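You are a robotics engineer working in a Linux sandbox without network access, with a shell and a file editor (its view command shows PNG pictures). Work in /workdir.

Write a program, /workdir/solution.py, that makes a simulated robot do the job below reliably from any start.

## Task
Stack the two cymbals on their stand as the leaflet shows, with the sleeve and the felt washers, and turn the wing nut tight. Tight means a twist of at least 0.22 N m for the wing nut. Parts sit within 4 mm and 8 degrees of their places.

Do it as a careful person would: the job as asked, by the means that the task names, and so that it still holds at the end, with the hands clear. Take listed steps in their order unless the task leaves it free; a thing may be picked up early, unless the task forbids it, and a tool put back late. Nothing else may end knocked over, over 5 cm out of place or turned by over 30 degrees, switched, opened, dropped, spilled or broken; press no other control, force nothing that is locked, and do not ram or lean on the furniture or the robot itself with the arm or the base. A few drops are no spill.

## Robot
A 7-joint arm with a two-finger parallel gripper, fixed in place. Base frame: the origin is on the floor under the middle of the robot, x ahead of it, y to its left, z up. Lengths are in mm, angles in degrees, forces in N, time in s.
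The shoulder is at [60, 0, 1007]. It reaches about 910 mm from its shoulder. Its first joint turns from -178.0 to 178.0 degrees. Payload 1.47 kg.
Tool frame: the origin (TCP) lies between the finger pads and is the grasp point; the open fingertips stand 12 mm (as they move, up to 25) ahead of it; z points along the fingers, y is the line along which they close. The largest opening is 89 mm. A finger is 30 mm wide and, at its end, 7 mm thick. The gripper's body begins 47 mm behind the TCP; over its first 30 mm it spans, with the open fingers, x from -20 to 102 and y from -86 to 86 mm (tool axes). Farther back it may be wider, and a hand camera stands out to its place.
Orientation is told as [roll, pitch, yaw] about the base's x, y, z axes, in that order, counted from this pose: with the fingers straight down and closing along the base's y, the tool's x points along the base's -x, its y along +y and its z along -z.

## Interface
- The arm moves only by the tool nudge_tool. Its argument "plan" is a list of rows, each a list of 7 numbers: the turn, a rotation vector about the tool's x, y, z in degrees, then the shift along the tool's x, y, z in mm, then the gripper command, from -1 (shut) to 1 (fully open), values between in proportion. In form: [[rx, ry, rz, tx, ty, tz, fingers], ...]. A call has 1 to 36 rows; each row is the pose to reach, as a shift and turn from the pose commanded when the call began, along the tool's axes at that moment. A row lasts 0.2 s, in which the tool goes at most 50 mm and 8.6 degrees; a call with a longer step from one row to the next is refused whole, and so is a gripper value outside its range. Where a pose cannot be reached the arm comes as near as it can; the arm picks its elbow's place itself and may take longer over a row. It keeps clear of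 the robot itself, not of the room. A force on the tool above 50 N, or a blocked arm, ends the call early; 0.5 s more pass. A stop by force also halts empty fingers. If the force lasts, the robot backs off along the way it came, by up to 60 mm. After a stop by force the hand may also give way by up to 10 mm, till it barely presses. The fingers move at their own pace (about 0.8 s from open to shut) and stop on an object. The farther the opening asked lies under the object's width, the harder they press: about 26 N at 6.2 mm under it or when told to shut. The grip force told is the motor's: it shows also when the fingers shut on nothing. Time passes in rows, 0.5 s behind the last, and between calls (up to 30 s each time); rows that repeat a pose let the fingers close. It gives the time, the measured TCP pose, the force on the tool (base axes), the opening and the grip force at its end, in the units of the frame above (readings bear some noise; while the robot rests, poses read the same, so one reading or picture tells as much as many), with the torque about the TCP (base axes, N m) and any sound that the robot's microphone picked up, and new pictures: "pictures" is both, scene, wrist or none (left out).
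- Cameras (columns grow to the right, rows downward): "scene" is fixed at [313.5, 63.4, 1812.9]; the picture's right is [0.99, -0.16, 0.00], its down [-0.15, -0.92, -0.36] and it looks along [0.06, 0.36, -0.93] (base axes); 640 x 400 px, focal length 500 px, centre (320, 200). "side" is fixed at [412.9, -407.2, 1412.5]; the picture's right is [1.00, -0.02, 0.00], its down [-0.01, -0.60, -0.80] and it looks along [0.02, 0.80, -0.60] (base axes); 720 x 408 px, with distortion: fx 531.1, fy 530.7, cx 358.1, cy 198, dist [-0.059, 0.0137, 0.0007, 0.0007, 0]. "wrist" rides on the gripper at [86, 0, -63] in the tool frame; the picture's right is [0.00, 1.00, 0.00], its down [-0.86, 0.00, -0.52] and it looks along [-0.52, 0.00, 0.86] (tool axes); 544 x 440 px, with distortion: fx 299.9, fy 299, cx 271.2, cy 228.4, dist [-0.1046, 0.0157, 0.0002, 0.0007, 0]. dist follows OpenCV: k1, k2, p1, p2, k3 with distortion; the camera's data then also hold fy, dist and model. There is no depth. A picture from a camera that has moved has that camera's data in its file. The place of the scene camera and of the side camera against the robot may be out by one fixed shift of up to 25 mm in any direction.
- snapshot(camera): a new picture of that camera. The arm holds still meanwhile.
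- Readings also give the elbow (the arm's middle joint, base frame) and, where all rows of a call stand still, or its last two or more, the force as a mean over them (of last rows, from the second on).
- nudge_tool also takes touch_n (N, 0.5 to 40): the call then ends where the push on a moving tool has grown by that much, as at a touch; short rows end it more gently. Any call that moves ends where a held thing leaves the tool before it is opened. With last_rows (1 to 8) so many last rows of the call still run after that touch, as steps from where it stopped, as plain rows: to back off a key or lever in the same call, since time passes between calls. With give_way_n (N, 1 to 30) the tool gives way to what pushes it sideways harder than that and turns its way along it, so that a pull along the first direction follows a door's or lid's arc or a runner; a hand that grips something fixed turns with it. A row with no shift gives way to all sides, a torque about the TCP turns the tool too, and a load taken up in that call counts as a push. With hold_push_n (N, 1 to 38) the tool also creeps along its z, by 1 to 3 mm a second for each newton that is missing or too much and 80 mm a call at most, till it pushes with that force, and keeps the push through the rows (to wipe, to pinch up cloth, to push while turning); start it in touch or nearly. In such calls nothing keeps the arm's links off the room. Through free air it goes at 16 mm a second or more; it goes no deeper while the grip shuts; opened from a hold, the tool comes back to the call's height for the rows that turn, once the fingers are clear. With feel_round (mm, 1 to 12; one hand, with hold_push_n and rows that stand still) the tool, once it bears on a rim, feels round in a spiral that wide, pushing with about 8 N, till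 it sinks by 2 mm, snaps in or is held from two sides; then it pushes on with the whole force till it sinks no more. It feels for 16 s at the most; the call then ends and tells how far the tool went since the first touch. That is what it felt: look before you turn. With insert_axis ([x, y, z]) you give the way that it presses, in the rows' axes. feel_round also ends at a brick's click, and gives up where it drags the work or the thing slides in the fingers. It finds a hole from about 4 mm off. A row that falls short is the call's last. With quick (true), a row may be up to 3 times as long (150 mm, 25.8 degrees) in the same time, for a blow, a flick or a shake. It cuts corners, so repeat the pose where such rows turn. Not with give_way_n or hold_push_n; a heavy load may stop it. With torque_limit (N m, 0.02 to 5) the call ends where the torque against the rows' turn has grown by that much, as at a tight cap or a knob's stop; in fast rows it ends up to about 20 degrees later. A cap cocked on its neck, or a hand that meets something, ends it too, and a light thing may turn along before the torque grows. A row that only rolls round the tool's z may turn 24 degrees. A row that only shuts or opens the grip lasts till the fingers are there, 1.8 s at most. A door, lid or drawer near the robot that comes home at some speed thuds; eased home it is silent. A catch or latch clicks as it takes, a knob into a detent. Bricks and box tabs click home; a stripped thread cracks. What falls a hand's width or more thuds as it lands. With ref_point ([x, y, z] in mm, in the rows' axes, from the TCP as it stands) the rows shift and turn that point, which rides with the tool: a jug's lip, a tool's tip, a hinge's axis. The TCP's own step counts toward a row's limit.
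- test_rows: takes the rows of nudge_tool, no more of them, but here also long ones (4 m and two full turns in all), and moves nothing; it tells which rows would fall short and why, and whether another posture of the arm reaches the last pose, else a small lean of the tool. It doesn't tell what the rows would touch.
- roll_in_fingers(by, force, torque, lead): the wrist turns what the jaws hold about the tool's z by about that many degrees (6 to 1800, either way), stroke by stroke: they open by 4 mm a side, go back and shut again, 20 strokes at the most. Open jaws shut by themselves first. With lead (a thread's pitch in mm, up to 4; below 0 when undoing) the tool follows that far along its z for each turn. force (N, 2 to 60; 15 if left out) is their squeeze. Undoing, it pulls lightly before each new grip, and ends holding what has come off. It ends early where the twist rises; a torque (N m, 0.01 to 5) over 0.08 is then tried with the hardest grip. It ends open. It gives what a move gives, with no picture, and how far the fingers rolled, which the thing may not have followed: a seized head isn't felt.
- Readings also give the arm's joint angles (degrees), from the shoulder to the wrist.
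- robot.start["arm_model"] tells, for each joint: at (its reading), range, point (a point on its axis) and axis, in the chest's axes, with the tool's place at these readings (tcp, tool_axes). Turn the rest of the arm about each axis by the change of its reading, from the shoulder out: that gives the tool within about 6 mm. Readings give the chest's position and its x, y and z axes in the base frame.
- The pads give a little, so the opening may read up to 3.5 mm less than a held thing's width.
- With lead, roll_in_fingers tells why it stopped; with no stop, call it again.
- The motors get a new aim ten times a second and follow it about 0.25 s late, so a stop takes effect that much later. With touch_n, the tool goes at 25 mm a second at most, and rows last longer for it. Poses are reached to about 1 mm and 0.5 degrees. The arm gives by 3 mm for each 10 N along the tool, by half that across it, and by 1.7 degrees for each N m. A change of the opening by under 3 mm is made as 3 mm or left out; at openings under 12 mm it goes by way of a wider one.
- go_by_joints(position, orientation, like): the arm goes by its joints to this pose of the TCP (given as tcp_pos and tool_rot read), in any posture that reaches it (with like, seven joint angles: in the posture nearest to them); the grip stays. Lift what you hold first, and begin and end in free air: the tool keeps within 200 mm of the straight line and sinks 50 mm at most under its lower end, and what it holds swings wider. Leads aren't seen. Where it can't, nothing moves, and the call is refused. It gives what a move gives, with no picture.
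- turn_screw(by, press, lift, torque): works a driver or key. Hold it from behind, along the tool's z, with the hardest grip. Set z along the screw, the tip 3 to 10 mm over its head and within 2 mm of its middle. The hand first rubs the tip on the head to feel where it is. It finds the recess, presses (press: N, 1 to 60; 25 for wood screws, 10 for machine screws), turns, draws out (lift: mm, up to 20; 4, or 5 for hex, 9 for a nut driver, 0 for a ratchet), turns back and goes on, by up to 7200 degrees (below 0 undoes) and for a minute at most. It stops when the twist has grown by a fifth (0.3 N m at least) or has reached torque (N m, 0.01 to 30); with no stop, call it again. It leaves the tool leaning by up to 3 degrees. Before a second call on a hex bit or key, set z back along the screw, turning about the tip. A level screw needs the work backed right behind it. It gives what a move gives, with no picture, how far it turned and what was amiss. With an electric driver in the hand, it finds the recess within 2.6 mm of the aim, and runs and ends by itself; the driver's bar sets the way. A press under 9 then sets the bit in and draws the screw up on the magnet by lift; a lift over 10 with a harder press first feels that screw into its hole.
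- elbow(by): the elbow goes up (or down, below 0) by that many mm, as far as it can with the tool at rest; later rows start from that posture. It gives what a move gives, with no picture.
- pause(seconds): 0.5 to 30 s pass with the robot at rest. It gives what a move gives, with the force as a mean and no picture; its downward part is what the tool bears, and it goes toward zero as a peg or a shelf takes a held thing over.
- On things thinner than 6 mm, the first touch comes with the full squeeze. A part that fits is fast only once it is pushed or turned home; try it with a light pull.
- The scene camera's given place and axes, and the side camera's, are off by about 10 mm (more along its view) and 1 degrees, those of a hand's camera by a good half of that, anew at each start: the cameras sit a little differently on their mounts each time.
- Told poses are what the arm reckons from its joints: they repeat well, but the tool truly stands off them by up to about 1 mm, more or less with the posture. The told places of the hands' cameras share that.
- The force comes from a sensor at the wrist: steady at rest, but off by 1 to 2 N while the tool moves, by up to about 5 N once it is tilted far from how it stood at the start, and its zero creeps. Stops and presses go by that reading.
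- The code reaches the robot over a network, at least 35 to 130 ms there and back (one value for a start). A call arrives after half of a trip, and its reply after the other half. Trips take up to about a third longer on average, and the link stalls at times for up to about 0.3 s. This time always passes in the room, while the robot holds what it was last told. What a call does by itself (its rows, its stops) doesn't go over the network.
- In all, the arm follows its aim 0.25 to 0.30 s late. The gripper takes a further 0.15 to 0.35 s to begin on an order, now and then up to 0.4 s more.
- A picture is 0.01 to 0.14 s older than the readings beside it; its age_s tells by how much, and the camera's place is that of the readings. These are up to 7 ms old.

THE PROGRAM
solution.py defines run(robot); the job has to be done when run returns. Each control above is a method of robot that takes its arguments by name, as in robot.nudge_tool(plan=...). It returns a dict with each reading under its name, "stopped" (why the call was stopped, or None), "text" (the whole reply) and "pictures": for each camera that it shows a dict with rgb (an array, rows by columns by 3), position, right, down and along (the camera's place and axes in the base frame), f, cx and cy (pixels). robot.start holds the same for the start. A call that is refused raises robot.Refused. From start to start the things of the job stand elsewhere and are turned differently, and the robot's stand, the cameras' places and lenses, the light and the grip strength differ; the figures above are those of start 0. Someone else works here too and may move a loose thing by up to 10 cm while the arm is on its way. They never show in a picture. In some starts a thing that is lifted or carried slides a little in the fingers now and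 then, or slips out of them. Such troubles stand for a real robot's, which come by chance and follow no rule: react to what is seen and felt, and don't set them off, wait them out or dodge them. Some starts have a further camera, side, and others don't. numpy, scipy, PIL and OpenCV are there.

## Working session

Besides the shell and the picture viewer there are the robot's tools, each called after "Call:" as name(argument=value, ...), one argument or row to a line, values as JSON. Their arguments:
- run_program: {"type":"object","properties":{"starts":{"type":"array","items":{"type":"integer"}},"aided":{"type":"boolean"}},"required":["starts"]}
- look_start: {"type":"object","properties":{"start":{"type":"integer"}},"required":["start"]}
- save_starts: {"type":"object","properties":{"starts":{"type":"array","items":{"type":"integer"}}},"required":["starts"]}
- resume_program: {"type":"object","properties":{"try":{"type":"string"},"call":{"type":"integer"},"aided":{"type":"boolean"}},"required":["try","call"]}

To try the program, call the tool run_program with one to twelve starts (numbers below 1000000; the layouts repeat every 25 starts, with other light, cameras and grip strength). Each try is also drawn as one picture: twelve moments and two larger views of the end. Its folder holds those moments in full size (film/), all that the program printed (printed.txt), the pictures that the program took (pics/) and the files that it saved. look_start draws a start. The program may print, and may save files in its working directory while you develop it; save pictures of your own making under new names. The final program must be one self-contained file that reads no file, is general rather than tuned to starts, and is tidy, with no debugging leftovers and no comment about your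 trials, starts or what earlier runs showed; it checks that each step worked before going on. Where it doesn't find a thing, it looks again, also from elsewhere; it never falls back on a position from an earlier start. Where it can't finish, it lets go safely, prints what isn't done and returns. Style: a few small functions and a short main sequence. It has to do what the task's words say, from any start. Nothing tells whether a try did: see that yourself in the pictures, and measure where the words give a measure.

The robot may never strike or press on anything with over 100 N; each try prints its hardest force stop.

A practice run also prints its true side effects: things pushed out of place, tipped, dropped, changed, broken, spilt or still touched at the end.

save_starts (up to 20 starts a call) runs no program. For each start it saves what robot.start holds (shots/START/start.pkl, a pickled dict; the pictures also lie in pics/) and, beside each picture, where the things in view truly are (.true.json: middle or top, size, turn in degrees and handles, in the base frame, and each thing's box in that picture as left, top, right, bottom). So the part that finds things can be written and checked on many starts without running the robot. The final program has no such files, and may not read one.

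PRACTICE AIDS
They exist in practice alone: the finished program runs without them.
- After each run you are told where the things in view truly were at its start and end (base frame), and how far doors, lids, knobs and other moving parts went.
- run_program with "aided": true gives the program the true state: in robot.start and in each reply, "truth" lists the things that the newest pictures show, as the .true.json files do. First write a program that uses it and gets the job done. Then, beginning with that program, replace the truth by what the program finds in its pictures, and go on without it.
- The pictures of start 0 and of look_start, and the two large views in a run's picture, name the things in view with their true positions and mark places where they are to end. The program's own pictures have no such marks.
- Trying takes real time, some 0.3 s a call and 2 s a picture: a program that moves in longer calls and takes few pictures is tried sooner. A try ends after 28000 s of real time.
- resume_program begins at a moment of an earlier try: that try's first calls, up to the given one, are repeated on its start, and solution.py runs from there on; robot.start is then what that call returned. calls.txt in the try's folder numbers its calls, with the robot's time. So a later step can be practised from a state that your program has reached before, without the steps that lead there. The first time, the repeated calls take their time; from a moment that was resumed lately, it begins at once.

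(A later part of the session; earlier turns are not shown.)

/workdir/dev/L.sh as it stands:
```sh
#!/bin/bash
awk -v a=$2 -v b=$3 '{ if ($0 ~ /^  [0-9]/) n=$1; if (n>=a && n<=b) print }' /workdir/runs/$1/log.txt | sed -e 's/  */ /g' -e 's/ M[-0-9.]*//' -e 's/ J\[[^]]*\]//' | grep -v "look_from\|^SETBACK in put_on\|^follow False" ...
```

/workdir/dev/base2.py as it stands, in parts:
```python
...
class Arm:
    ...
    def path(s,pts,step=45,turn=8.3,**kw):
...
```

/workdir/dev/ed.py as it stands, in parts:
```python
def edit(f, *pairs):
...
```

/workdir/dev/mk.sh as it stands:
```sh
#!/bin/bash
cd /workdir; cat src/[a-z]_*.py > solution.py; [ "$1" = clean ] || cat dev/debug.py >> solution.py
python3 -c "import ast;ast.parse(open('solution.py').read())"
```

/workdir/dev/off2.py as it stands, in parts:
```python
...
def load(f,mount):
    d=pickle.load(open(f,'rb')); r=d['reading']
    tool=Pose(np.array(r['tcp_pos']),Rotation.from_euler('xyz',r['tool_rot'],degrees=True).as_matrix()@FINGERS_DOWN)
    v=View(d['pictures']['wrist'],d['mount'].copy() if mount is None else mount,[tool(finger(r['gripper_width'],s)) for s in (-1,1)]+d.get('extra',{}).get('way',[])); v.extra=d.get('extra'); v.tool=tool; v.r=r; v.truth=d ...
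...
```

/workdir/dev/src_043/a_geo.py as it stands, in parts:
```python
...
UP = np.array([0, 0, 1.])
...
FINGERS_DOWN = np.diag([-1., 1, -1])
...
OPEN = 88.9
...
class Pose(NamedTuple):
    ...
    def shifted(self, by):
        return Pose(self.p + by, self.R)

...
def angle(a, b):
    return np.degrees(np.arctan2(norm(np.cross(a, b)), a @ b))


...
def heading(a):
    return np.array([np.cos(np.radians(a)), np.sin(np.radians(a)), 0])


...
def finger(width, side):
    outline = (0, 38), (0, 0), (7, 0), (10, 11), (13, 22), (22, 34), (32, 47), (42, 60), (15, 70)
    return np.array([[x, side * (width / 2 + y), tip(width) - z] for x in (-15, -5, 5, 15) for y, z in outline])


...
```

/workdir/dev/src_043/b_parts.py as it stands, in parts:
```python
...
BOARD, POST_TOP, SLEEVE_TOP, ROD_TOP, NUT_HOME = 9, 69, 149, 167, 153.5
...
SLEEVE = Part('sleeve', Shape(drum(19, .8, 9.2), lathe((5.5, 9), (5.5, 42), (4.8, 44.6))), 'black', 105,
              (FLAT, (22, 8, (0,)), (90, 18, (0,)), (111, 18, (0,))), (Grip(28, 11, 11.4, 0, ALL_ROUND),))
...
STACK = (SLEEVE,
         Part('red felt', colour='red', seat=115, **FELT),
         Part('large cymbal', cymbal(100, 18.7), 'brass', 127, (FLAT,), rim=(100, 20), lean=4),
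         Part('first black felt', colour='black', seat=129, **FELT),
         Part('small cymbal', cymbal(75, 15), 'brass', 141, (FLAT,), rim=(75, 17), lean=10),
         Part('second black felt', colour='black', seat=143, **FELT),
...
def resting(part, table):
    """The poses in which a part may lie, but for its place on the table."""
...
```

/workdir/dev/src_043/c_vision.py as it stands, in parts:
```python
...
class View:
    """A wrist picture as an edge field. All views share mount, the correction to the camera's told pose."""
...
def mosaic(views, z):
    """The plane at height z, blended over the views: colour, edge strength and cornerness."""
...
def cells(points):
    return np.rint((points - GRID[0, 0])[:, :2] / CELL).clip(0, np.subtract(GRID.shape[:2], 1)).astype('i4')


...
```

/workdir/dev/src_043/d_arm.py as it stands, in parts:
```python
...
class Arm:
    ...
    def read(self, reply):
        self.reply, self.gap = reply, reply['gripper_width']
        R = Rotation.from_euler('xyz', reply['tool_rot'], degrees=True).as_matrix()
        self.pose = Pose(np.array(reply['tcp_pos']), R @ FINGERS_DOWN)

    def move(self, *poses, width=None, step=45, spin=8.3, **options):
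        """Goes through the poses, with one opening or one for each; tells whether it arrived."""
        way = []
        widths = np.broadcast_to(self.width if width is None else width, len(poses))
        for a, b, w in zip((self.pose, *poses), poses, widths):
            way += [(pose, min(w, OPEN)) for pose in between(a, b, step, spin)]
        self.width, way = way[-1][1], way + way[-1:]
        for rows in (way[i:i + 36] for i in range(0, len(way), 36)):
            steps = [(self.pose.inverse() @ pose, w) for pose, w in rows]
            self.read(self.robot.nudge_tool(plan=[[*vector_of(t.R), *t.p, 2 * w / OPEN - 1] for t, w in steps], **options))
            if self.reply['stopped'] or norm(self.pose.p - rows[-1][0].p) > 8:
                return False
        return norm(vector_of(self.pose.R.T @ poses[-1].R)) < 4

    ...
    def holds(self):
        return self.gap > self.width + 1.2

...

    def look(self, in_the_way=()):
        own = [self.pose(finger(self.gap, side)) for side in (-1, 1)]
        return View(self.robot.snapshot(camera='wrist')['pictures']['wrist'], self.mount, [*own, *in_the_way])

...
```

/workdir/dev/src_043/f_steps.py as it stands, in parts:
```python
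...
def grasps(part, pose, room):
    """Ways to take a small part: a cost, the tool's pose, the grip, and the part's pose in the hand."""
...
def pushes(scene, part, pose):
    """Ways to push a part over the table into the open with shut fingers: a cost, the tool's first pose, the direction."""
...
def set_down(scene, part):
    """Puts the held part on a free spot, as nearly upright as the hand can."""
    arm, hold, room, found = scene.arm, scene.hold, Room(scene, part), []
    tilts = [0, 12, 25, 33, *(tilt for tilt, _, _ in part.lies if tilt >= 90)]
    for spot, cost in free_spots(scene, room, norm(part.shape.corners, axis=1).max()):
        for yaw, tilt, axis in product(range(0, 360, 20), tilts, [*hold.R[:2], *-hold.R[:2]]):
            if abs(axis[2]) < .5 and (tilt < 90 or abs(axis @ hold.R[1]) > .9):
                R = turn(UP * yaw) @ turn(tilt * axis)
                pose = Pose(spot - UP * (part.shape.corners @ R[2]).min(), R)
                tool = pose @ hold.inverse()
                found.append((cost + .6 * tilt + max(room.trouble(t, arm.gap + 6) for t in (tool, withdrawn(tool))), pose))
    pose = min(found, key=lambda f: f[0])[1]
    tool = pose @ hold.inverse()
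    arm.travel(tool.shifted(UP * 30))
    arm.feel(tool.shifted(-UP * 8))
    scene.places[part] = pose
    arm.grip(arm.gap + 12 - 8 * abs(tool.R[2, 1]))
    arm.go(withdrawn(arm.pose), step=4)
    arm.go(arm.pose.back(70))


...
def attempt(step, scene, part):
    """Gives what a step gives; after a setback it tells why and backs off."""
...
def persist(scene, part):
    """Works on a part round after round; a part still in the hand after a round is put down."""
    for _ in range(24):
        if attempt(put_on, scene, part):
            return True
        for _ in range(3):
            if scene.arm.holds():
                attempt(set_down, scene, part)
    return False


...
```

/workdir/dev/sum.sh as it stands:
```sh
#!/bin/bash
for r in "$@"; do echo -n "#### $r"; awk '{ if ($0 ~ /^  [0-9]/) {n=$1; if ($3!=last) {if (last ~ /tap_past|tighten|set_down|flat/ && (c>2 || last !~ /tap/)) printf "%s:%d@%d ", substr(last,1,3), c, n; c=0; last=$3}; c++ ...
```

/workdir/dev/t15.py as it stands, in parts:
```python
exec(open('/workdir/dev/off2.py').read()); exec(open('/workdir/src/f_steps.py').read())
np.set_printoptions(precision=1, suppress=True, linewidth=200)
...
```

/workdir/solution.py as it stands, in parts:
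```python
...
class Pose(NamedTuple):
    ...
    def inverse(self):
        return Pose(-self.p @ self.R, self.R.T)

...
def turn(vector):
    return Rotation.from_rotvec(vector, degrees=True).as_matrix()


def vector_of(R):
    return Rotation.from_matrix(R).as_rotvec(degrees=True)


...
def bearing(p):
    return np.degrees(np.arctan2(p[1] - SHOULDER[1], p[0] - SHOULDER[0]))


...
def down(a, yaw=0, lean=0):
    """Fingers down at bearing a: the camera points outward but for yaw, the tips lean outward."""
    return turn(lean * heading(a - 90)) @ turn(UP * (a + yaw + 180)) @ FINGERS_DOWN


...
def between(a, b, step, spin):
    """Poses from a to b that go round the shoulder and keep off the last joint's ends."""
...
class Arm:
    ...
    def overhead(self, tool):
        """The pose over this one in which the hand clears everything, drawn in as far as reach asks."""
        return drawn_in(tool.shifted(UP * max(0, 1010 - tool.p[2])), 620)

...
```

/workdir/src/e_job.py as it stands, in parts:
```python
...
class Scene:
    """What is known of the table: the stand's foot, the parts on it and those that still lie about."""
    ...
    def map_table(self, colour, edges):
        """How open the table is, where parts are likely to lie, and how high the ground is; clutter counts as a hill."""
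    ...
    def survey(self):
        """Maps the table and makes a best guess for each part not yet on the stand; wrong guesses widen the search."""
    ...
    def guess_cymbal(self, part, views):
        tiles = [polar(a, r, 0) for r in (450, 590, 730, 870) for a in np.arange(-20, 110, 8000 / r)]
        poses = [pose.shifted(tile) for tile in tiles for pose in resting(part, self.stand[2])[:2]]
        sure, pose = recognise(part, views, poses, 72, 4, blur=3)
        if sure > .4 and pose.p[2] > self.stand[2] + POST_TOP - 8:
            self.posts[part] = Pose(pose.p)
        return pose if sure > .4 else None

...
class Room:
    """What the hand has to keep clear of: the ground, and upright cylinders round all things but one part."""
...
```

```bash
cd /workdir; cat src/[a-z]_*.py > solution.py; cat >> solution.py <<'E'

def run(robot):
    import time
    arm = Arm(robot)
    for p, tw in (([457.6, 354.3, 800], [24, 75, 135]), ([425.7, 346, 798], [27, -67, -123]), ([500, 340, 800], [0, 0, 30])):
        p = np.array(p); goal = Pose(p, down(bearing(p)) @ turn(tw))
        poses = arm.overhead(arm.pose), arm.overhead(goal), goal
        way = [q for a, b in zip((arm.pose, *poses), poses) for q in between(a, b, 100, 20)]
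        t = time.time()
        r = robot.test_rows(plan=[[*vector_of(t.R), *t.p, -1] for t in (arm.pose.inverse() @ q for q in way)])
        print(len(way), time.time() - t, {k: v for k, v in r.items() if k != 'pictures'})
E
tail -5 runs/044_start303/calls.txt | cut -c1-200; grep -n "^33[0-3]" runs/044_start303/calls.txt | cut -c1-160
```

```text
506 1045.2 s nudge_tool
507 1045.2 s snapshot
508 1048.1 s nudge_tool
509 1048.1 s snapshot
510 1051.7 s nudge_tool
330:330 619.3 s nudge_tool
331:331 620.5 s nudge_tool
332:332 627.4 s nudge_tool
333:333 629.4 s nudge_tool
```

Call:
resume_program(
  try="044_start303",
  call=331,
)

```text
start 303: the program ran to its end; ended at 621 s after 3 calls; force stops 0; side effects: cy nut is still touched; picture: runs/045_start303/film.png
truly, at the start (base frame, mm): cymbal stand middle [540.0, 243.0, 823.0], turned -33.0 degrees; cymbal sleeve middle [706.0, -140.0, 768.0], turned 108.0 degrees; red felt washer middle [323.0, 300.0, 746.0], turned -11.0 degrees; large cymbal middle [344.0, 521.0, 800.0], turned -45.0 degrees; black felt washer middle [261.0, 427.0, 755.0], turned 36.0 degrees; small cymbal middle [762.0, 87.0, 801.0], turned -32.0 degrees; black felt washer middle [478.0, 447.0, 746.0], turned 36.0 degrees; wing nut middle [632.0, -4.0, 761.0], turned 8.0 degrees; felt board middle [312.0, 489.0, 779.0], turned -45.0 degrees; red synth plug middle [328.0, 690.0, 747.0], turned -45.0 degrees; red synth plug middle [311.0, 708.0, 747.0], turned -45.0 degrees; yellow synth plug middle [296.0, 723.0, 747.0], turned -45.0 degrees; yellow synth plug middle [278.0, 740.0, 747.0], turned -45.0 degrees; purple synth plug middle [263.0, 755.0, 747.0], turned -45.0 degrees; purple synth plug middle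 [245.0, 773.0, 747.0], turned -45.0 degrees
truly, at the end (base frame, mm): cymbal stand middle [566.0, 184.0, 823.0], turned -33.0 degrees; cymbal sleeve middle [566.0, 184.0, 867.0], turned 136.0 degrees; red felt washer middle [566.0, 185.0, 861.0], turned -36.0 degrees; large cymbal middle [566.0, 184.0, 858.0], turned -71.0 degrees; black felt washer middle [566.0, 184.0, 875.0], turned 0.0 degrees; small cymbal middle [566.0, 184.0, 873.0], turned 12.0 degrees; black felt washer middle [566.0, 184.0, 889.0], turned 8.0 degrees; wing nut middle [488.0, 351.0, 815.0], turned 168.0 degrees; felt board middle [312.0, 489.0, 779.0], turned -45.0 degrees; cymbal leaflet middle [763.0, 505.0, 873.0], turned -35.0 degrees; red synth plug middle [328.0, 690.0, 747.0], turned -45.0 degrees; red synth plug middle [311.0, 708.0, 747.0], turned -45.0 degrees; cymbal board middle [733.0, 40.0, 779.0], turned -32.0 degrees; yellow synth plug middle [296.0, 723.0, 747.0], turned -45.0 degrees
11 0.324878454208374 {'stopped': None, 'text': 'would fall short: row 9, 10, 11 (row 9: joint 5, 7 at its end (1 is at the shoulder); short by 10.0 mm and 0.0 degrees; another posture of the arm reaches the last pose)', 'would fall short': 'row 9, 10, 11 (row 9: joint 5, 7 at its end (1 is at the shoulder); short by 10.0 mm and 0.0 degrees; another posture of the arm reaches the last pose)'}
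16 1.1006345748901367 {'stopped': None, 'text': 'would fall short: row 12, 13, 15, 16 (row 12: joint 7 at its end (1 is at the shoulder); short by 0.0 mm and 10.0 degrees; another posture of the arm reaches the last pose)', 'would fall short': 'row 12, 13, 15, 16 (row 12: joint 7 at its end (1 is at the shoulder); short by 0.0 mm and 10.0 degrees; another posture of the arm reaches the last pose)'}
7 0.08267760276794434 {'stopped': None, 'text': 'every row is in reach', 'every row is in reach': ''}
```

```bash
cd /workdir; python3 - <<'E'
import sys; sys.path.insert(0,'dev')
from ed import edit
edit('src/d_arm.py',
('''    def move(self, *poses, width=None, step=45, spin=8.3, **options):
        """Goes through the poses, with one opening or one for each; tells whether it arrived."""
        way = []
        widths = np.broadcast_to(self.width if width is None else width, len(poses))
        for a, b, w in zip((self.pose, *poses), poses, widths):
            way += [(pose, min(w, OPEN)) for pose in between(a, b, step, spin)]
        self.width, way = way[-1][1], way + way[-1:]
        for rows in (way[i:i + 36] for i in range(0, len(way), 36)):
            steps = [(self.pose.inverse() @ pose, w) for pose, w in rows]
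            self.read(self.robot.nudge_tool(plan=[[*vector_of(t.R), *t.p, 2 * w / OPEN - 1] for t, w in steps], **options))
''','''    def way(self, poses, width, step, spin):
        """The steps through the poses, each a pose and an opening."""
        legs = zip((self.pose, *poses), poses, np.broadcast_to(self.width if width is None else width, len(poses)))
        return [(pose, min(w, OPEN)) for a, b, w in legs for pose in between(a, b, step, spin)]

    def plan(self, way):
        steps = [(self.pose.inverse() @ pose, w) for pose, w in way]
        return [[*vector_of(t.R), *t.p, 2 * w / OPEN - 1] for t, w in steps]

    def move(self, *poses, width=None, step=45, spin=8.3, **options):
        """Goes through the poses, with one opening or one for each; tells whether it arrived."""
        way = self.way(poses, width, step, spin)
        self.width, way = way[-1][1], way + way[-1:]
        for rows in (way[i:i + 36] for i in range(0, len(way), 36)):
            self.read(self.robot.nudge_tool(plan=self.plan(rows), **options))
'''),
('''    def look(self, in_the_way=()):''','''    def can_travel(self, goal):
        way = self.way((self.overhead(self.pose), self.overhead(goal), goal), None, 100, 20)
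        return 'would fall short' not in self.robot.test_rows(plan=self.plan(way))

    def look(self, in_the_way=()):'''))
edit('src/f_steps.py',
('''    pose = min(found, key=lambda f: f[0])[1]
    tool = pose @ hold.inverse()
''','''    poses = [pose for _, pose in sorted(found, key=lambda f: f[0])]
    pose = next((pose for pose in poses if arm.can_travel(pose @ hold.inverse())), poses[0])
    tool = pose @ hold.inverse()
'''),
('''    for _ in range(24):
        if attempt(put_on, scene, part):
            return True
        for _ in range(3):
            if scene.arm.holds():
                attempt(set_down, scene, part)
    return False
''','''    return any(attempt(set_down if scene.arm.holds() else put_on, scene, part) for _ in range(36))
'''))
E
cat > dev/t27.py <<'E'
import re,glob,sys,types,pickle,time
src=''.join(open(f).read() for f in sorted(glob.glob('src/[a-z]_*.py'))); exec(src)
np.set_printoptions(precision=1,suppress=True)
d=sys.argv[1]; V=[]; mount=np.zeros(6)
for f in sorted(glob.glob(f'runs/{d}/*survey.pkl'))[:5]:
    e=pickle.load(open(f,'rb')); r=e['reading']; mount[:]=e['mount']
    tool=Pose(np.array(r['tcp_pos']),Rotation.from_euler('xyz',r['tool_rot'],degrees=True).as_matrix()@FINGERS_DOWN)
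    V.append(View(e['pictures']['wrist'],mount,[tool(finger(r['gripper_width'],s)) for s in (-1,1)]))
sc=Scene(None); sc.stand=e['extra']['stand']; sc.map_table(*mosaic(V,749)[:2])
C={p:sc.guess_cymbal(p,V) for p in (STACK[2],STACK[4])}
for part,cy,rs in (STACK[1],STACK[2],(50,65,80,95,110,125)),(SLEEVE,STACK[4],(45,60,75,90,105)):
  c=C[cy].p; a0=bearing(c); print(c,a0)
  for r in rs:
    out=[]
    for a in range(0,360,45):
        at=c*[1,1,0]+r*heading(a0+a); lift=BOARD*(sc.ground[tuple(cells(at[None])[0])]>sc.stand[2]+4)
        pose=resting(part,sc.stand[2]+lift)[0 if part.soft else 2*0].shifted(at); sc.places={**C,part:pose}
        w=min(grasps(part,pose,Room(sc,part)),key=lambda w:w[0],default=None); g=999 if w is None else w[0]
        s='' if w is None else f'({angle(w[1].R[:,2],-UP):.0f})'
        if g>=100:
            w=min(pushes(sc,part,pose),key=lambda w:w[0],default=None)
            s+='' if w is None else f' p{w[0]:.0f}'
        out.append(f'{a}{"b" if lift else ""}:{g:.0f}{s}')
    print(part.name[:6],r,' | '.join(out))
E
python3 dev/t27.py 044_start300
```

```text
[336.7 641.6 809.3] 66.66962095584935
red fe 50 0b:108(10) | 45b:105(10) | 90b:62(0) | 135b:60(0) | 180b:60(0) | 225b:60(0) | 270b:62(0) | 315b:105(10)
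red fe 65 0b:118(30) | 45b:107(10) | 90b:62(0) | 135b:60(0) | 180b:60(0) | 225b:60(0) | 270b:62(0) | 315b:107(10)
red fe 80 0b:118(30) | 45b:112(10) | 90b:62(0) | 135b:60(0) | 180b:60(0) | 225b:60(0) | 270b:62(0) | 315b:112(10)
red fe 95 0b:114(30) | 45b:114(30) | 90b:63(0) | 135b:37(60) | 180b:39(60) | 225b:37(60) | 270b:63(0) | 315b:114(30)
red fe 110 0b:114(30) | 45b:114(30) | 90b:36(60) | 135b:34(40) | 180b:36(40) | 225b:34(40) | 270b:64(0) | 315b:114(30)
red fe 125 0b:66(30) | 45:103(60) p322 | 90:49(0) | 135b:5(0) | 180b:4(0) | 225:37(40) | 270:49(0) | 315:111(30) p311
[782.8 238.2 808.6] 18.24241299659044
sleeve 45 0b:91(40) | 45b:91(40) | 90b:92(20) | 135b:90(30) | 180b:89(30) | 225b:89(30) | 270b:93(40) | 315b:91(40)
sleeve 60 0b:89(30) | 45b:89(30) | 90b:90(30) | 135b:61(10) | 180b:26(0) | 225b:61(10) | 270b:90(20) | 315b:89(30)
sleeve 75 0b:83(40) | 45b:83(40) | 90b:80(30) | 135b:31(0) | 180b:26(0) | 225b:31(0) | 270b:79(30) | 315b:83(40)
sleeve 90 0b:89(40) | 45b:83(40) | 90b:75(30) | 135b:17(0) | 180b:14(0) | 225b:16(0) | 270b:74(60) | 315b:83(40)
sleeve 105 0b:111(60) | 45b:38(40) | 90b:27(40) | 135b:1(0) | 180b:0(0) | 225b:1(0) | 270b:29(50) | 315b:38(40)
```

```bash
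cd /workdir; dev/sum.sh 044_start305 044_start297 | grep '!!'; for r in 305 297; do grep -B5 "SETBACK in put_on the fingers" runs/044_start$r/log.txt | sed -e 's/  */ /g' -e 's/ M[-0-9.]*//' -e 's/ J\[[^]]*\]//' | grep -v "^SETBACK" | cut -c1-190; done; echo "044_start303 6" > dev/resume.txt; dev/mk.sh
```

```text
first: r.84 !!the fingers did not get the first black felt@168 r.83 !!the fingers did not get the first black felt@180 r.84 [ 0.2 -0.4 21.1] r.74 
first: r.72 !!the fingers did not get the first black felt@150 r.00 !!NOTTHERE@157 r.76 [-0. -0.4 21. ] r.74 
second: r.74 !!the fingers did not get the second black felt@258 r.75 [ 0.8 -0. 20.5] r.65 
way cost 4 width 38 off axis 0
 165 325s pick_small [322.9 435.3 845.3] tw[ 0 0 -6] F[0.2, -0.1, -0.1] w46.7/0.0 | [323.0, 435.0, 755.0] t0 hand [-0.1 0.4 90.3]
 166 326s pick_small [324. 435.2 826.4] tw[ 0 0 -6] F[0.1, 0.0, 0.0] w46.7/0.0 | [323.0, 435.0, 755.0] t0 hand [-0.9 -0.9 71.4]
 167 330s pick_small [323.3 435.3 780.7] tw[ 0 0 -6] F[0.0, -0.8, 0.9] w46.7/0.0 TOUCH | [323.0, 435.0, 755.0] t0 hand [-0.5 -0.1 25.7]
 168 331s pick_small [323.4 435.8 846. ] tw[ 0 0 -6] F[0.1, 0.0, -0.2] w46.7/0.1 | [323.0, 435.0, 755.0] t0 hand [-1.4 -0.2 91. ]
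--
way cost 5 width 38 off axis 0
 177 349s pick_small [323.1 435.2 845.4] tw[ 0 0 33] F[0.0, 0.0, -0.3] w47.5/0.0 | [323.0, 435.0, 755.0] t0 hand [-0.5 0.5 90.4]
 178 350s pick_small [323.3 434.9 825.6] tw[ 0 0 33] F[-0.2, -0.1, 0.0] w47.5/0.1 | [323.0, 435.0, 755.0] t0 hand [-0.1 -0.2 70.6]
 179 354s pick_small [323.7 435. 780.3] tw[ 0 0 33] F[0.4, -1.3, 0.5] w47.1/0.0 TOUCH | [323.0, 435.0, 755.0] t0 hand [-0.6 -0.3 25.3]
 180 356s pick_small [323.4 435.8 846.4] tw[ 0 0 33] F[0.1, -0.1, -0.4] w47.5/0.0 | [323.0, 435.0, 755.0] t0 hand [-0.5 0.5 91.4]
 146 274s pick_small [407. 353.6 836.3] tw[ 18 16 -75] F[-0.2, -0.1, -0.3] w47.7/0.1 | [384.0, 380.0, 752.0] t21 hand [ 1. 0.1 91.3]
 147 275s pick_small [401.3 359.9 817.6] tw[ 17 16 -74] F[-0.6, -0.1, 0.0] w47.7/0.0 | [427.0, 373.0, 746.0] t0 hand [-28.2 33.2 63.7]
 148 279s pick_small [389.4 373.2 771.1] tw[ 17 17 -72] F[-0.4, 0.0, 0.0] w47.7/0.1 | [453.0, 370.0, 746.0] t0 hand [-42.4 53.3 6.6]
 149 281s pick_small [389.4 373.2 771.2] tw[ 17 17 -72] F[-0.2, -0.1, -0.1] w28.3/0.1 | [453.0, 370.0, 746.0] t0 hand [-42.4 53.3 6.7]
 150 282s pick_small [406.3 354.6 836.3] tw[ 17 16 -75] F[-0.4, -0.1, -0.2] w28.8/0.1 | [453.0, 370.0, 746.0] t0 hand [-42.9 53.4 76.7]
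--
way cost 21 width 38 off axis 0
 255 480s pick_small [453. 368.3 836.4] tw[ 0 0 41] F[-0.1, 0.0, -0.1] w46.8/0.1 | [453.0, 370.0, 746.0] t0 hand [ 0.1 -1.5 90.4]
 256 482s pick_small [453.5 369.1 816. ] tw[ 0 0 41] F[-0.1, 0.1, -0.1] w46.8/0.0 | [453.0, 370.0, 746.0] t0 hand [-0.5 -0.8 70. ]
 257 484s pick_small [454. 369.4 792.6] tw[ 0 1 40] F[-0.2, 0.5, 1.1] w46.8/0.1 TOUCH | [453.0, 370.0, 746.0] t0 hand [-1.5 -0.7 46.6]
 258 485s pick_small [453.2 368.4 835.4] tw[ 0 0 41] F[-0.1, 0.1, -0.2] w46.8/0.0 | [453.0, 370.0, 746.0] t0 hand [ 0.6 -1.4 89.4]
```

Call:
resume_program(
  try="044_start303",
  call=319,
  aided=true,
)

```text
start 303: the program ran to its end; ended at 957 s after 147 calls; force stops 0; side effects: none; picture: runs/046_start303/film.png
truly, at the start (base frame, mm): cymbal stand middle [540.0, 243.0, 823.0], turned -33.0 degrees; cymbal sleeve middle [706.0, -140.0, 768.0], turned 108.0 degrees; red felt washer middle [323.0, 300.0, 746.0], turned -11.0 degrees; large cymbal middle [344.0, 521.0, 800.0], turned -45.0 degrees; black felt washer middle [261.0, 427.0, 755.0], turned 36.0 degrees; small cymbal middle [762.0, 87.0, 801.0], turned -32.0 degrees; black felt washer middle [478.0, 447.0, 746.0], turned 36.0 degrees; wing nut middle [632.0, -4.0, 761.0], turned 8.0 degrees; felt board middle [312.0, 489.0, 779.0], turned -45.0 degrees; red synth plug middle [328.0, 690.0, 747.0], turned -45.0 degrees; red synth plug middle [311.0, 708.0, 747.0], turned -45.0 degrees; yellow synth plug middle [296.0, 723.0, 747.0], turned -45.0 degrees; yellow synth plug middle [278.0, 740.0, 747.0], turned -45.0 degrees; purple synth plug middle [263.0, 755.0, 747.0], turned -45.0 degrees; purple synth plug middle [245.0, 773.0, 747.0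], turned -45.0 degrees
truly, at the end (base frame, mm): cymbal stand middle [566.0, 184.0, 823.0], turned -33.0 degrees; cymbal sleeve middle [566.0, 184.0, 867.0], turned 136.0 degrees; red felt washer middle [566.0, 185.0, 861.0], turned -36.0 degrees; large cymbal middle [566.0, 184.0, 857.0], turned -72.0 degrees; black felt washer middle [566.0, 184.0, 874.0], turned 0.0 degrees; small cymbal middle [566.0, 184.0, 872.0], turned 12.0 degrees; black felt washer middle [566.0, 184.0, 888.0], turned 7.0 degrees; wing nut middle [566.0, 184.0, 905.0], turned -155.0 degrees; cymbal board middle [733.0, 40.0, 779.0], turned -32.0 degrees; cymbal leaflet middle [763.0, 505.0, 873.0], turned -35.0 degrees
```

```bash
cd /workdir; rm dev/resume.txt; dev/sum.sh 046_start303; grep "set_down\|^way" runs/046_start303/log.txt | sed -e 's/  */ /g' -e 's/F\[.*J\[/J[/' | cut -c1-120; grep -c test_rows runs/046_start303/calls.txt
```

```text
#### 046_start303
wing: r.43 r.43 set:5@28 r.54 r.54 [ 0.5 0.3 16.6] r.43 r.46 tig:81@138 r.38 r.38 
way cost 22 width 12.2 off axis 90
 23 656s set_down [457.5 347.2 796.7] tw[ 34 59 109] J[ 78 -171 104 175] | [487.0, 353.0, 785.0] t28 hand [-0.5 -6.5 31.
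 24 660s set_down [457.7 347.3 767.1] tw[ 34 60 109] J[ 74 -176 101 176] TOUCH | [487.0, 353.0, 755.0] t28 hand [-0.5 -5
 25 661s set_down [458. 347.5 768. ] tw[ 33 59 109] J[ 74 -175 102 175] | [486.0, 353.0, 755.0] t25 hand [-0.6 -4.7 31. 
 26 663s set_down [440.9 344.1 768.7] tw[ 32 59 110] J[ 74 -175 104 176] | [481.0, 352.0, 752.0] t0 hand [-0.8 -8.9 43.2
 27 664s set_down [384. 333.9 807.8] tw[ 31 61 114] J[ 76 -174 117 175] | [481.0, 352.0, 752.0] t0 hand [ -1. -8.9 113. 
way cost 4 width 21 off axis 0
2
```

```bash
cd /workdir; ls dev/resume.txt dev/short.txt 2>&1 | cut -c1-60; dev/mk.sh clean; cp -r src dev/src_047; wc -l solution.py; awk 'length>130{print FILENAME": "FNR": "length}' solution.py; grep -n "open(\|pickle\|truth\|DBG\|log(" solution.py | cut -c1-140; python3 -m pyflakes solution.py 2>&1 | head; grep -n "#" solution.py | cut -c1-150; tail -32 solution.py; md5sum solution.py
```

```text
ls: cannot access 'dev/resume.txt': No such file or director
ls: cannot access 'dev/short.txt': No such file or directory
1105 solution.py
433:    light = np.log(colour[..., 1] + 1).astype('f4')
443:    ring = np.log(colour[abs(apart(GRID, stand) - 125) < 25] + 1)
445:    tone = np.log(colour + 1) - np.median(ring[warmth < np.median(warmth)], 0)
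python3.13: No module named pyflakes
20:CAMERA = np.array([86, 0, -63.])        # in the tool frame
28:# Geometry
155:# The things of the job
212:    centre: float       # height on the part's axis at which the pads close
213:    bite: float         # how far the fingertips reach past where the pads first bear
215:    squeeze: float      # the opening asked
216:    turns: tuple        # ways to turn the closing line: about the part's axis, then towards it
217:    pitches: range = range(-170, 171, 10)       # ways to turn the hand about the closing line
218:    short: float = 0    # how far short of the axis the pads first bear
226:    seat: float         # height of the origin over the stand's foot, once the part is on
227:    lies: tuple         # ways to lie: tilt, number of headings, spins about its axis
229:    rim: tuple = ()     # of a cymbal: radius, and depth below the origin
231:    lean: float = 0     # its tilt as it goes on, which keeps the lower finger clear
235:TIGHT = .38     # N m, with a good margin over the 0.22 that are asked
272:# Seeing
274:FAINT = .015 ** 2       # energy of an edge that counts half
454:# Moving
548:# What is where
734:# Picking up and putting down
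736:CRAMPED, NO_ROOM = 100, 200     # costs: from the first a part may be pushed instead, from the second a way is not tried
903:# Putting on the rod
1043:# The job
        try:
            thread_on(scene, part, scene.hold)
        finally:
            scene.places[part] = scene.seat(part)
        let_go(arm, part)
    return False


def attempt(step, scene, part):
    """Gives what a step gives; after a setback it tells why and backs off."""
    arm = scene.arm
    try:
        return step(scene, part)
    except (Setback, arm.robot.Refused) as why:
        print(f'{part.name}: {why}')
        arm.move(arm.pose.shifted(UP * 30), touch_n=10)
        arm.move(arm.pose)


def persist(scene, part):
    """Works on a part round after round; a part still in the hand after a round is put down."""
    return any(attempt(set_down if scene.arm.holds() else put_on, scene, part) for _ in range(36))


def run(robot):
    scene = Scene(Arm(robot))
    for part in STACK:
        if not persist(scene, part):
            print('Not done:', ', '.join(part.name for part in STACK[len(scene.done):]))
            break
        scene.add(part)
    scene.arm.move(scene.arm.overhead(scene.arm.pose.shifted(UP * 40)))
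038508206967264799ffb136355eab7e  solution.py
```

Call:
run_program(
  starts=[1000,1001,1002,1003,1004,1005,1006,1007,1008,1009,1010,1011],
)

```text
start 1000: the program ran to its end; ended at 938 s after 442 calls; force stops 0; side effects: none; picture: runs/047_start1000/film.png
truly, at the start (base frame, mm): cymbal stand middle [528.0, 413.0, 823.0], turned -41.0 degrees; cymbal sleeve middle [711.0, 77.0, 771.0], turned 22.0 degrees; red felt washer middle [197.0, 593.0, 755.0], turned 12.0 degrees; large cymbal middle [337.0, 641.0, 800.0], turned -42.0 degrees; black felt washer middle [114.0, 669.0, 746.0], turned 46.0 degrees; small cymbal middle [783.0, 238.0, 801.0], turned -49.0 degrees; black felt washer middle [309.0, 438.0, 752.0], turned -60.0 degrees; wing nut middle [665.0, 113.0, 761.0], turned 20.0 degrees; felt board middle [307.0, 608.0, 779.0], turned -42.0 degrees
truly, at the end (base frame, mm): cymbal stand middle [528.0, 413.0, 823.0], turned -42.0 degrees; cymbal sleeve middle [528.0, 413.0, 867.0], turned 52.0 degrees; red felt washer middle [529.0, 413.0, 861.0], turned -2.0 degrees; large cymbal middle [528.0, 413.0, 857.0], turned -51.0 degrees; black felt washer middle [528.0, 413.0, 888.0], turned -9.0 degrees; small cymbal middle [529.0, 413.0, 872.0], turned -12.0 degrees; black felt washer middle [529.0, 413.0, 874.0], turned -132.0 degrees; wing nut middle [528.0, 413.0, 905.0], turned -129.0 degrees; cymbal board middle [742.0, 202.0, 779.0], turned -49.0 degrees; cymbal leaflet middle [794.0, 634.0, 873.0], turned -59.0 degrees; felt board middle [307.0, 609.0, 779.0], turned -42.0 degrees
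sleeve: the sleeve was not where it was expected
second black felt: the arm did not arrive (stopped in row 13: the held thing left the tool; the commanded pose is now the measured one)
second black felt: the second black felt was not where it was expected
second black felt: the arm did not arrive (stopped in row 3: the held thing left the tool; the commanded pose is now the measured one)

start 1001: the program ran to its end; ended at 916 s after 455 calls; force stops 0; side effects: none; picture: runs/047_start1001/film.png
truly, at the start (base frame, mm): cymbal stand middle [457.0, 346.0, 823.0], turned -32.0 degrees; cymbal sleeve middle [537.0, 15.0, 762.0], turned 131.0 degrees; red felt washer middle [251.0, 457.0, 754.0], turned -137.0 degrees; large cymbal middle [247.0, 609.0, 800.0], turned -44.0 degrees; black felt washer middle [173.0, 395.0, 753.0], turned -164.0 degrees; small cymbal middle [709.0, 190.0, 801.0], turned -49.0 degrees; black felt washer middle [28.0, 616.0, 746.0], turned -6.0 degrees; wing nut middle [771.0, 92.0, 756.0], turned 128.0 degrees; felt board middle [216.0, 577.0, 779.0], turned -44.0 degrees
truly, at the end (base frame, mm): cymbal stand middle [457.0, 347.0, 823.0], turned -32.0 degrees; cymbal sleeve middle [456.0, 347.0, 867.0], turned 168.0 degrees; red felt washer middle [457.0, 346.0, 861.0], turned 127.0 degrees; large cymbal middle [456.0, 346.0, 857.0], turned -44.0 degrees; black felt washer middle [456.0, 346.0, 874.0], turned 168.0 degrees; small cymbal middle [456.0, 346.0, 872.0], turned 4.0 degrees; black felt washer middle [456.0, 347.0, 887.0], turned -58.0 degrees; wing nut middle [457.0, 347.0, 905.0], turned -111.0 degrees; cymbal board middle [667.0, 154.0, 779.0], turned -49.0 degrees; cymbal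 leaflet middle [671.0, 630.0, 873.0], turned -40.0 degrees; felt board middle [216.0, 577.0, 779.0], turned -43.0 degrees
wing nut: the wing nut was not where it was expected

start 1002: the program ran to its end; ended at 811 s after 386 calls; force stops 0; side effects: none; picture: runs/047_start1002/film.png
truly, at the start (base frame, mm): cymbal stand middle [616.0, 321.0, 823.0], turned -65.0 degrees; cymbal sleeve middle [662.0, 123.0, 768.0], turned -32.0 degrees; red felt washer middle [375.0, 362.0, 752.0], turned -131.0 degrees; large cymbal middle [442.0, 571.0, 800.0], turned -50.0 degrees; black felt washer middle [276.0, 552.0, 755.0], turned -21.0 degrees; small cymbal middle [838.0, 159.0, 801.0], turned -38.0 degrees; black felt washer middle [437.0, 433.0, 755.0], turned 85.0 degrees; wing nut middle [790.0, -31.0, 761.0], turned 121.0 degrees; felt board middle [407.0, 542.0, 779.0], turned -50.0 degrees
truly, at the end (base frame, mm): cymbal stand middle [616.0, 321.0, 823.0], turned -65.0 degrees; cymbal sleeve middle [616.0, 321.0, 867.0], turned -16.0 degrees; red felt washer middle [617.0, 321.0, 861.0], turned 141.0 degrees; large cymbal middle [616.0, 321.0, 857.0], turned -62.0 degrees; black felt washer middle [617.0, 321.0, 874.0], turned -68.0 degrees; small cymbal middle [616.0, 321.0, 872.0], turned -7.0 degrees; black felt washer middle [616.0, 321.0, 888.0], turned 68.0 degrees; wing nut middle [616.0, 321.0, 905.0], turned -6.0 degrees; cymbal board middle [804.0, 116.0, 779.0], turned -38.0 degrees; cymbal leaflet middle [855.0, 591.0, 873.0], turned -37.0 degrees; felt board middle [407.0, 542.0, 779.0], turned -50.0 degrees

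start 1003: the program ran to its end; ended at 1076 s after 532 calls; force stops 0; side effects: none; picture: runs/047_start1003/film.png
truly, at the start (base frame, mm): cymbal stand middle [540.0, 243.0, 823.0], turned -33.0 degrees; cymbal sleeve middle [706.0, -140.0, 768.0], turned 108.0 degrees; red felt washer middle [323.0, 300.0, 746.0], turned -11.0 degrees; large cymbal middle [344.0, 521.0, 800.0], turned -45.0 degrees; black felt washer middle [261.0, 427.0, 755.0], turned 36.0 degrees; small cymbal middle [762.0, 87.0, 801.0], turned -32.0 degrees; black felt washer middle [478.0, 447.0, 746.0], turned 36.0 degrees; wing nut middle [632.0, -4.0, 761.0], turned 8.0 degrees; felt board middle [312.0, 489.0, 779.0], turned -45.0 degrees; cymbal leaflet middle [763.0, 505.0, 873.0], turned -35.0 degrees
truly, at the end (base frame, mm): cymbal stand middle [540.0, 243.0, 823.0], turned -33.0 degrees; cymbal sleeve middle [540.0, 243.0, 867.0], turned 140.0 degrees; red felt washer middle [540.0, 244.0, 861.0], turned -29.0 degrees; large cymbal middle [540.0, 244.0, 857.0], turned -63.0 degrees; black felt washer middle [540.0, 243.0, 874.0], turned 12.0 degrees; small cymbal middle [541.0, 242.0, 872.0], turned 19.0 degrees; black felt washer middle [541.0, 243.0, 888.0], turned -35.0 degrees; wing nut middle [540.0, 243.0, 905.0], turned 128.0 degrees; cymbal board middle [733.0, 40.0, 779.0], turned -32.0 degrees; cymbal leaflet middle [763.0, 505.0, 873.0], turned -35.0 degrees; felt board middle [312.0, 489.0, 779.0], turned -45.0 degrees
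large cymbal: the fingers did not get the large cymbal
first black felt: the fingers did not get the first black felt
first black felt: the first black felt was not where it was expected
second black felt: the fingers did not get the second black felt
wing nut: the fingers did not get the wing nut

start 1004: the program ran to its end; ended at 800 s after 404 calls; force stops 0; side effects: none; picture: runs/047_start1004/film.png
truly, at the start (base frame, mm): cymbal stand middle [553.0, 239.0, 823.0], turned -29.0 degrees; cymbal sleeve middle [596.0, 67.0, 762.0], turned 88.0 degrees; red felt washer middle [135.0, 433.0, 751.0], turned -98.0 degrees; large cymbal middle [354.0, 488.0, 800.0], turned -43.0 degrees; black felt washer middle [204.0, 563.0, 746.0], turned -39.0 degrees; small cymbal middle [794.0, 64.0, 801.0], turned -46.0 degrees; black felt washer middle [240.0, 332.0, 755.0], turned -81.0 degrees; wing nut middle [679.0, -13.0, 761.0], turned -71.0 degrees; felt board middle [324.0, 455.0, 779.0], turned -43.0 degrees
truly, at the end (base frame, mm): cymbal stand middle [553.0, 239.0, 823.0], turned -29.0 degrees; cymbal sleeve middle [553.0, 239.0, 867.0], turned 109.0 degrees; red felt washer middle [553.0, 238.0, 861.0], turned 168.0 degrees; large cymbal middle [553.0, 239.0, 857.0], turned -62.0 degrees; black felt washer middle [553.0, 238.0, 874.0], turned -89.0 degrees; small cymbal middle [553.0, 238.0, 872.0], turned -11.0 degrees; black felt washer middle [553.0, 238.0, 888.0], turned -117.0 degrees; wing nut middle [553.0, 239.0, 905.0], turned 156.0 degrees; cymbal board middle [755.0, 25.0, 779.0], turned -46.0 degrees; cymbal leaflet middle [780.0, 475.0, 873.0], turned -26.0 degrees; felt board middle [324.0, 455.0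, 779.0], turned -43.0 degrees

start 1005: the program ran to its end; ended at 848 s after 429 calls; force stops 0; side effects: none; picture: runs/047_start1005/film.png
truly, at the start (base frame, mm): cymbal stand middle [620.0, 334.0, 823.0], turned -34.0 degrees; cymbal sleeve middle [863.0, -110.0, 762.0], turned 69.0 degrees; red felt washer middle [414.0, 380.0, 746.0], turned -161.0 degrees; large cymbal middle [420.0, 576.0, 800.0], turned -45.0 degrees; black felt washer middle [260.0, 666.0, 746.0], turned -164.0 degrees; small cymbal middle [862.0, 156.0, 801.0], turned -47.0 degrees; black felt washer middle [323.0, 435.0, 755.0], turned -150.0 degrees; wing nut middle [746.0, 183.0, 761.0], turned -75.0 degrees; felt board middle [389.0, 545.0, 779.0], turned -45.0 degrees
truly, at the end (base frame, mm): cymbal stand middle [620.0, 334.0, 823.0], turned -34.0 degrees; cymbal sleeve middle [620.0, 334.0, 867.0], turned 123.0 degrees; red felt washer middle [619.0, 334.0, 861.0], turned 104.0 degrees; large cymbal middle [620.0, 334.0, 857.0], turned -60.0 degrees; black felt washer middle [619.0, 334.0, 888.0], turned 154.0 degrees; small cymbal middle [620.0, 334.0, 872.0], turned -14.0 degrees; black felt washer middle [620.0, 334.0, 874.0], turned 135.0 degrees; wing nut middle [620.0, 334.0, 905.0], turned 177.0 degrees; cymbal leaflet middle [813.0, 573.0, 873.0], turned -40.0 degrees; cymbal board middle [821.0, 119.0, 779.0], turned -47.0 degrees; felt board middle [389.0, 545.0, 779.0], turned -45.0 degrees
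first black felt: the fingers did not get the first black felt
first black felt: the fingers did not get the first black felt

start 1006: the program ran to its end; ended at 827 s after 397 calls; force stops 0; side effects: none; picture: runs/047_start1006/film.png
truly, at the start (base frame, mm): cymbal stand middle [530.0, 418.0, 823.0], turned -33.0 degrees; cymbal sleeve middle [623.0, 162.0, 771.0], turned 20.0 degrees; red felt washer middle [271.0, 446.0, 746.0], turned 27.0 degrees; large cymbal middle [294.0, 672.0, 800.0], turned -43.0 degrees; black felt washer middle [158.0, 570.0, 755.0], turned 113.0 degrees; small cymbal middle [739.0, 235.0, 801.0], turned -41.0 degrees; black felt washer middle [400.0, 575.0, 746.0], turned 112.0 degrees; wing nut middle [651.0, 329.0, 750.0], turned -136.0 degrees; cymbal board middle [703.0, 193.0, 779.0], turned -41.0 degrees
truly, at the end (base frame, mm): cymbal stand middle [530.0, 418.0, 823.0], turned -33.0 degrees; cymbal sleeve middle [530.0, 418.0, 867.0], turned 45.0 degrees; red felt washer middle [530.0, 417.0, 861.0], turned 24.0 degrees; large cymbal middle [531.0, 417.0, 857.0], turned -57.0 degrees; black felt washer middle [530.0, 418.0, 874.0], turned 35.0 degrees; small cymbal middle [530.0, 417.0, 872.0], turned -5.0 degrees; black felt washer middle [530.0, 418.0, 888.0], turned 35.0 degrees; wing nut middle [530.0, 418.0, 905.0], turned -16.0 degrees; cymbal board middle [703.0, 193.0, 779.0], turned -41.0 degrees; cymbal leaflet middle [721.0, 689.0, 873.0], turned -34.0 degrees
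first black felt: the fingers did not get the first black felt
first black felt: the fingers did not get the first black felt

start 1007: the program ran to its end; ended at 893 s after 442 calls; force stops 0; side effects: none; picture: runs/047_start1007/film.png
truly, at the start (base frame, mm): cymbal stand middle [482.0, 362.0, 823.0], turned -32.0 degrees; cymbal sleeve middle [620.0, 52.0, 771.0], turned -177.0 degrees; red felt washer middle [179.0, 478.0, 755.0], turned -105.0 degrees; large cymbal middle [322.0, 605.0, 800.0], turned -43.0 degrees; black felt washer middle [190.0, 704.0, 746.0], turned -42.0 degrees; small cymbal middle [756.0, 180.0, 801.0], turned -41.0 degrees; black felt washer middle [122.0, 639.0, 746.0], turned 170.0 degrees; wing nut middle [564.0, 99.0, 761.0], turned 144.0 degrees
truly, at the end (base frame, mm): cymbal stand middle [386.0, 366.0, 823.0], turned -33.0 degrees; cymbal sleeve middle [386.0, 366.0, 867.0], turned -129.0 degrees; red felt washer middle [385.0, 366.0, 861.0], turned -97.0 degrees; large cymbal middle [386.0, 365.0, 857.0], turned -61.0 degrees; black felt washer middle [386.0, 366.0, 888.0], turned -59.0 degrees; small cymbal middle [386.0, 365.0, 872.0], turned 23.0 degrees; black felt washer middle [386.0, 366.0, 874.0], turned 129.0 degrees; wing nut middle [386.0, 366.0, 905.0], turned -175.0 degrees; felt board middle [292.0, 573.0, 779.0], turned -43.0 degrees
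red felt: the fingers did not get the red felt
red felt: the fingers did not get the red felt

start 1008: the program ran to its end; ended at 958 s after 472 calls; force stops 0; side effects: none; picture: runs/047_start1008/film.png
truly, at the start (base frame, mm): cymbal stand middle [571.0, 379.0, 823.0], turned -57.0 degrees; cymbal sleeve middle [722.0, -18.0, 768.0], turned 15.0 degrees; red felt washer middle [162.0, 612.0, 746.0], turned -28.0 degrees; large cymbal middle [412.0, 597.0, 800.0], turned -53.0 degrees; black felt washer middle [308.0, 669.0, 751.0], turned 106.0 degrees; small cymbal middle [826.0, 195.0, 801.0], turned -47.0 degrees; black felt washer middle [299.0, 405.0, 753.0], turned -40.0 degrees; wing nut middle [642.0, 87.0, 761.0], turned 164.0 degrees; felt board middle [376.0, 570.0, 779.0], turned -53.0 degrees; cymbal board middle [786.0, 157.0, 779.0], turned -47.0 degrees
truly, at the end (base frame, mm): cymbal stand middle [571.0, 379.0, 823.0], turned -57.0 degrees; cymbal sleeve middle [571.0, 379.0, 867.0], turned 56.0 degrees; red felt washer middle [571.0, 379.0, 861.0], turned -83.0 degrees; large cymbal middle [570.0, 378.0, 857.0], turned -61.0 degrees; black felt washer middle [571.0, 379.0, 888.0], turned 79.0 degrees; small cymbal middle [570.0, 379.0, 872.0], turned -11.0 degrees; black felt washer middle [571.0, 379.0, 874.0], turned -48.0 degrees; wing nut middle [571.0, 379.0, 905.0], turned 7.0 degrees; cymbal leaflet middle [806.0, 579.0, 873.0], turned -36.0 degrees; cymbal board middle [786.0, 157.0, 779.0], turned -47.0 degrees; felt board middle [376.0, 570.0, 779.0], turned -53.0 degrees
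red felt: the fingers did not get the red felt
red felt: the red felt was not where it was expected

start 1009: the program ran to its end; ended at 828 s after 386 calls; force stops 0; side effects: none; picture: runs/047_start1009/film.png
truly, at the start (base frame, mm): cymbal stand middle [521.0, 292.0, 823.0], turned -58.0 degrees; cymbal sleeve middle [625.0, 42.0, 771.0], turned -74.0 degrees; red felt washer middle [256.0, 455.0, 755.0], turned 58.0 degrees; large cymbal middle [348.0, 534.0, 800.0], turned -50.0 degrees; black felt washer middle [230.0, 577.0, 754.0], turned -148.0 degrees; small cymbal middle [733.0, 100.0, 801.0], turned -47.0 degrees; black felt washer middle [331.0, 376.0, 754.0], turned -169.0 degrees; wing nut middle [806.0, -30.0, 752.0], turned 49.0 degrees; cymbal board middle [693.0, 62.0, 779.0], turned -47.0 degrees
truly, at the end (base frame, mm): cymbal stand middle [521.0, 292.0, 823.0], turned -58.0 degrees; cymbal sleeve middle [521.0, 292.0, 867.0], turned -39.0 degrees; red felt washer middle [521.0, 292.0, 861.0], turned 45.0 degrees; large cymbal middle [521.0, 292.0, 857.0], turned -64.0 degrees; black felt washer middle [521.0, 293.0, 887.0], turned 120.0 degrees; small cymbal middle [521.0, 291.0, 872.0], turned 6.0 degrees; black felt washer middle [521.0, 291.0, 874.0], turned 107.0 degrees; wing nut middle [521.0, 292.0, 905.0], turned -110.0 degrees; cymbal board middle [693.0, 62.0, 779.0], turned -47.0 degrees; cymbal leaflet middle [748.0, 550.0, 873.0], turned -39.0 degrees; felt board middle [314.0, 505.0, 779.0], turned -50.0 degrees

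start 1010: the program ran to its end; ended at 884 s after 449 calls; force stops 0; side effects: none; picture: runs/047_start1010/film.png
truly, at the start (base frame, mm): cymbal stand middle [525.0, 260.0, 823.0], turned -43.0 degrees; cymbal sleeve middle [770.0, -164.0, 762.0], turned -46.0 degrees; red felt washer middle [276.0, 276.0, 751.0], turned -23.0 degrees; large cymbal middle [350.0, 506.0, 800.0], turned -45.0 degrees; black felt washer middle [100.0, 473.0, 746.0], turned 146.0 degrees; small cymbal middle [762.0, 79.0, 801.0], turned -43.0 degrees; black felt washer middle [317.0, 349.0, 755.0], turned 148.0 degrees; wing nut middle [605.0, 59.0, 761.0], turned -165.0 degrees; felt board middle [318.0, 474.0, 779.0], turned -45.0 degrees
truly, at the end (base frame, mm): cymbal stand middle [446.0, 253.0, 823.0], turned -42.0 degrees; cymbal sleeve middle [445.0, 253.0, 867.0], turned 11.0 degrees; red felt washer middle [446.0, 253.0, 861.0], turned -44.0 degrees; large cymbal middle [446.0, 253.0, 857.0], turned -87.0 degrees; black felt washer middle [446.0, 253.0, 888.0], turned 98.0 degrees; small cymbal middle [446.0, 252.0, 872.0], turned 12.0 degrees; black felt washer middle [446.0, 253.0, 874.0], turned 77.0 degrees; wing nut middle [446.0, 253.0, 905.0], turned -45.0 degrees; felt board middle [318.0, 474.0, 779.0], turned -45.0 degrees; cymbal board middle [726.0, 39.0, 779.0], turned -43.0 degrees; cymbal leaflet middle [759.0, 499.0, 873.0], turned -32.0 degrees

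start 1011: the program ran to its end; ended at 786 s after 400 calls; force stops 0; side effects: none; picture: runs/047_start1011/film.png
truly, at the start (base frame, mm): cymbal stand middle [484.0, 438.0, 823.0], turned -53.0 degrees; cymbal sleeve middle [603.0, 264.0, 768.0], turned 35.0 degrees; red felt washer middle [191.0, 604.0, 755.0], turned -144.0 degrees; large cymbal middle [326.0, 674.0, 800.0], turned -50.0 degrees; black felt washer middle [183.0, 677.0, 755.0], turned 1.0 degrees; small cymbal middle [774.0, 263.0, 801.0], turned -47.0 degrees; black felt washer middle [136.0, 574.0, 752.0], turned 15.0 degrees; wing nut middle [650.0, 129.0, 761.0], turned -114.0 degrees
truly, at the end (base frame, mm): cymbal stand middle [484.0, 438.0, 823.0], turned -53.0 degrees; cymbal sleeve middle [484.0, 438.0, 867.0], turned 50.0 degrees; red felt washer middle [484.0, 438.0, 861.0], turned -174.0 degrees; large cymbal middle [484.0, 438.0, 857.0], turned -59.0 degrees; black felt washer middle [484.0, 438.0, 888.0], turned -30.0 degrees; small cymbal middle [484.0, 437.0, 872.0], turned -7.0 degrees; black felt washer middle [484.0, 438.0, 874.0], turned 16.0 degrees; wing nut middle [484.0, 438.0, 905.0], turned -7.0 degrees; cymbal leaflet middle [712.0, 674.0, 873.0], turned -46.0 degrees; cymbal board middle [734.0, 226.0, 779.0], turned -47.0 degrees; felt board middle [291.0, 645.0, 779.0], turned -50.0 degrees
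```

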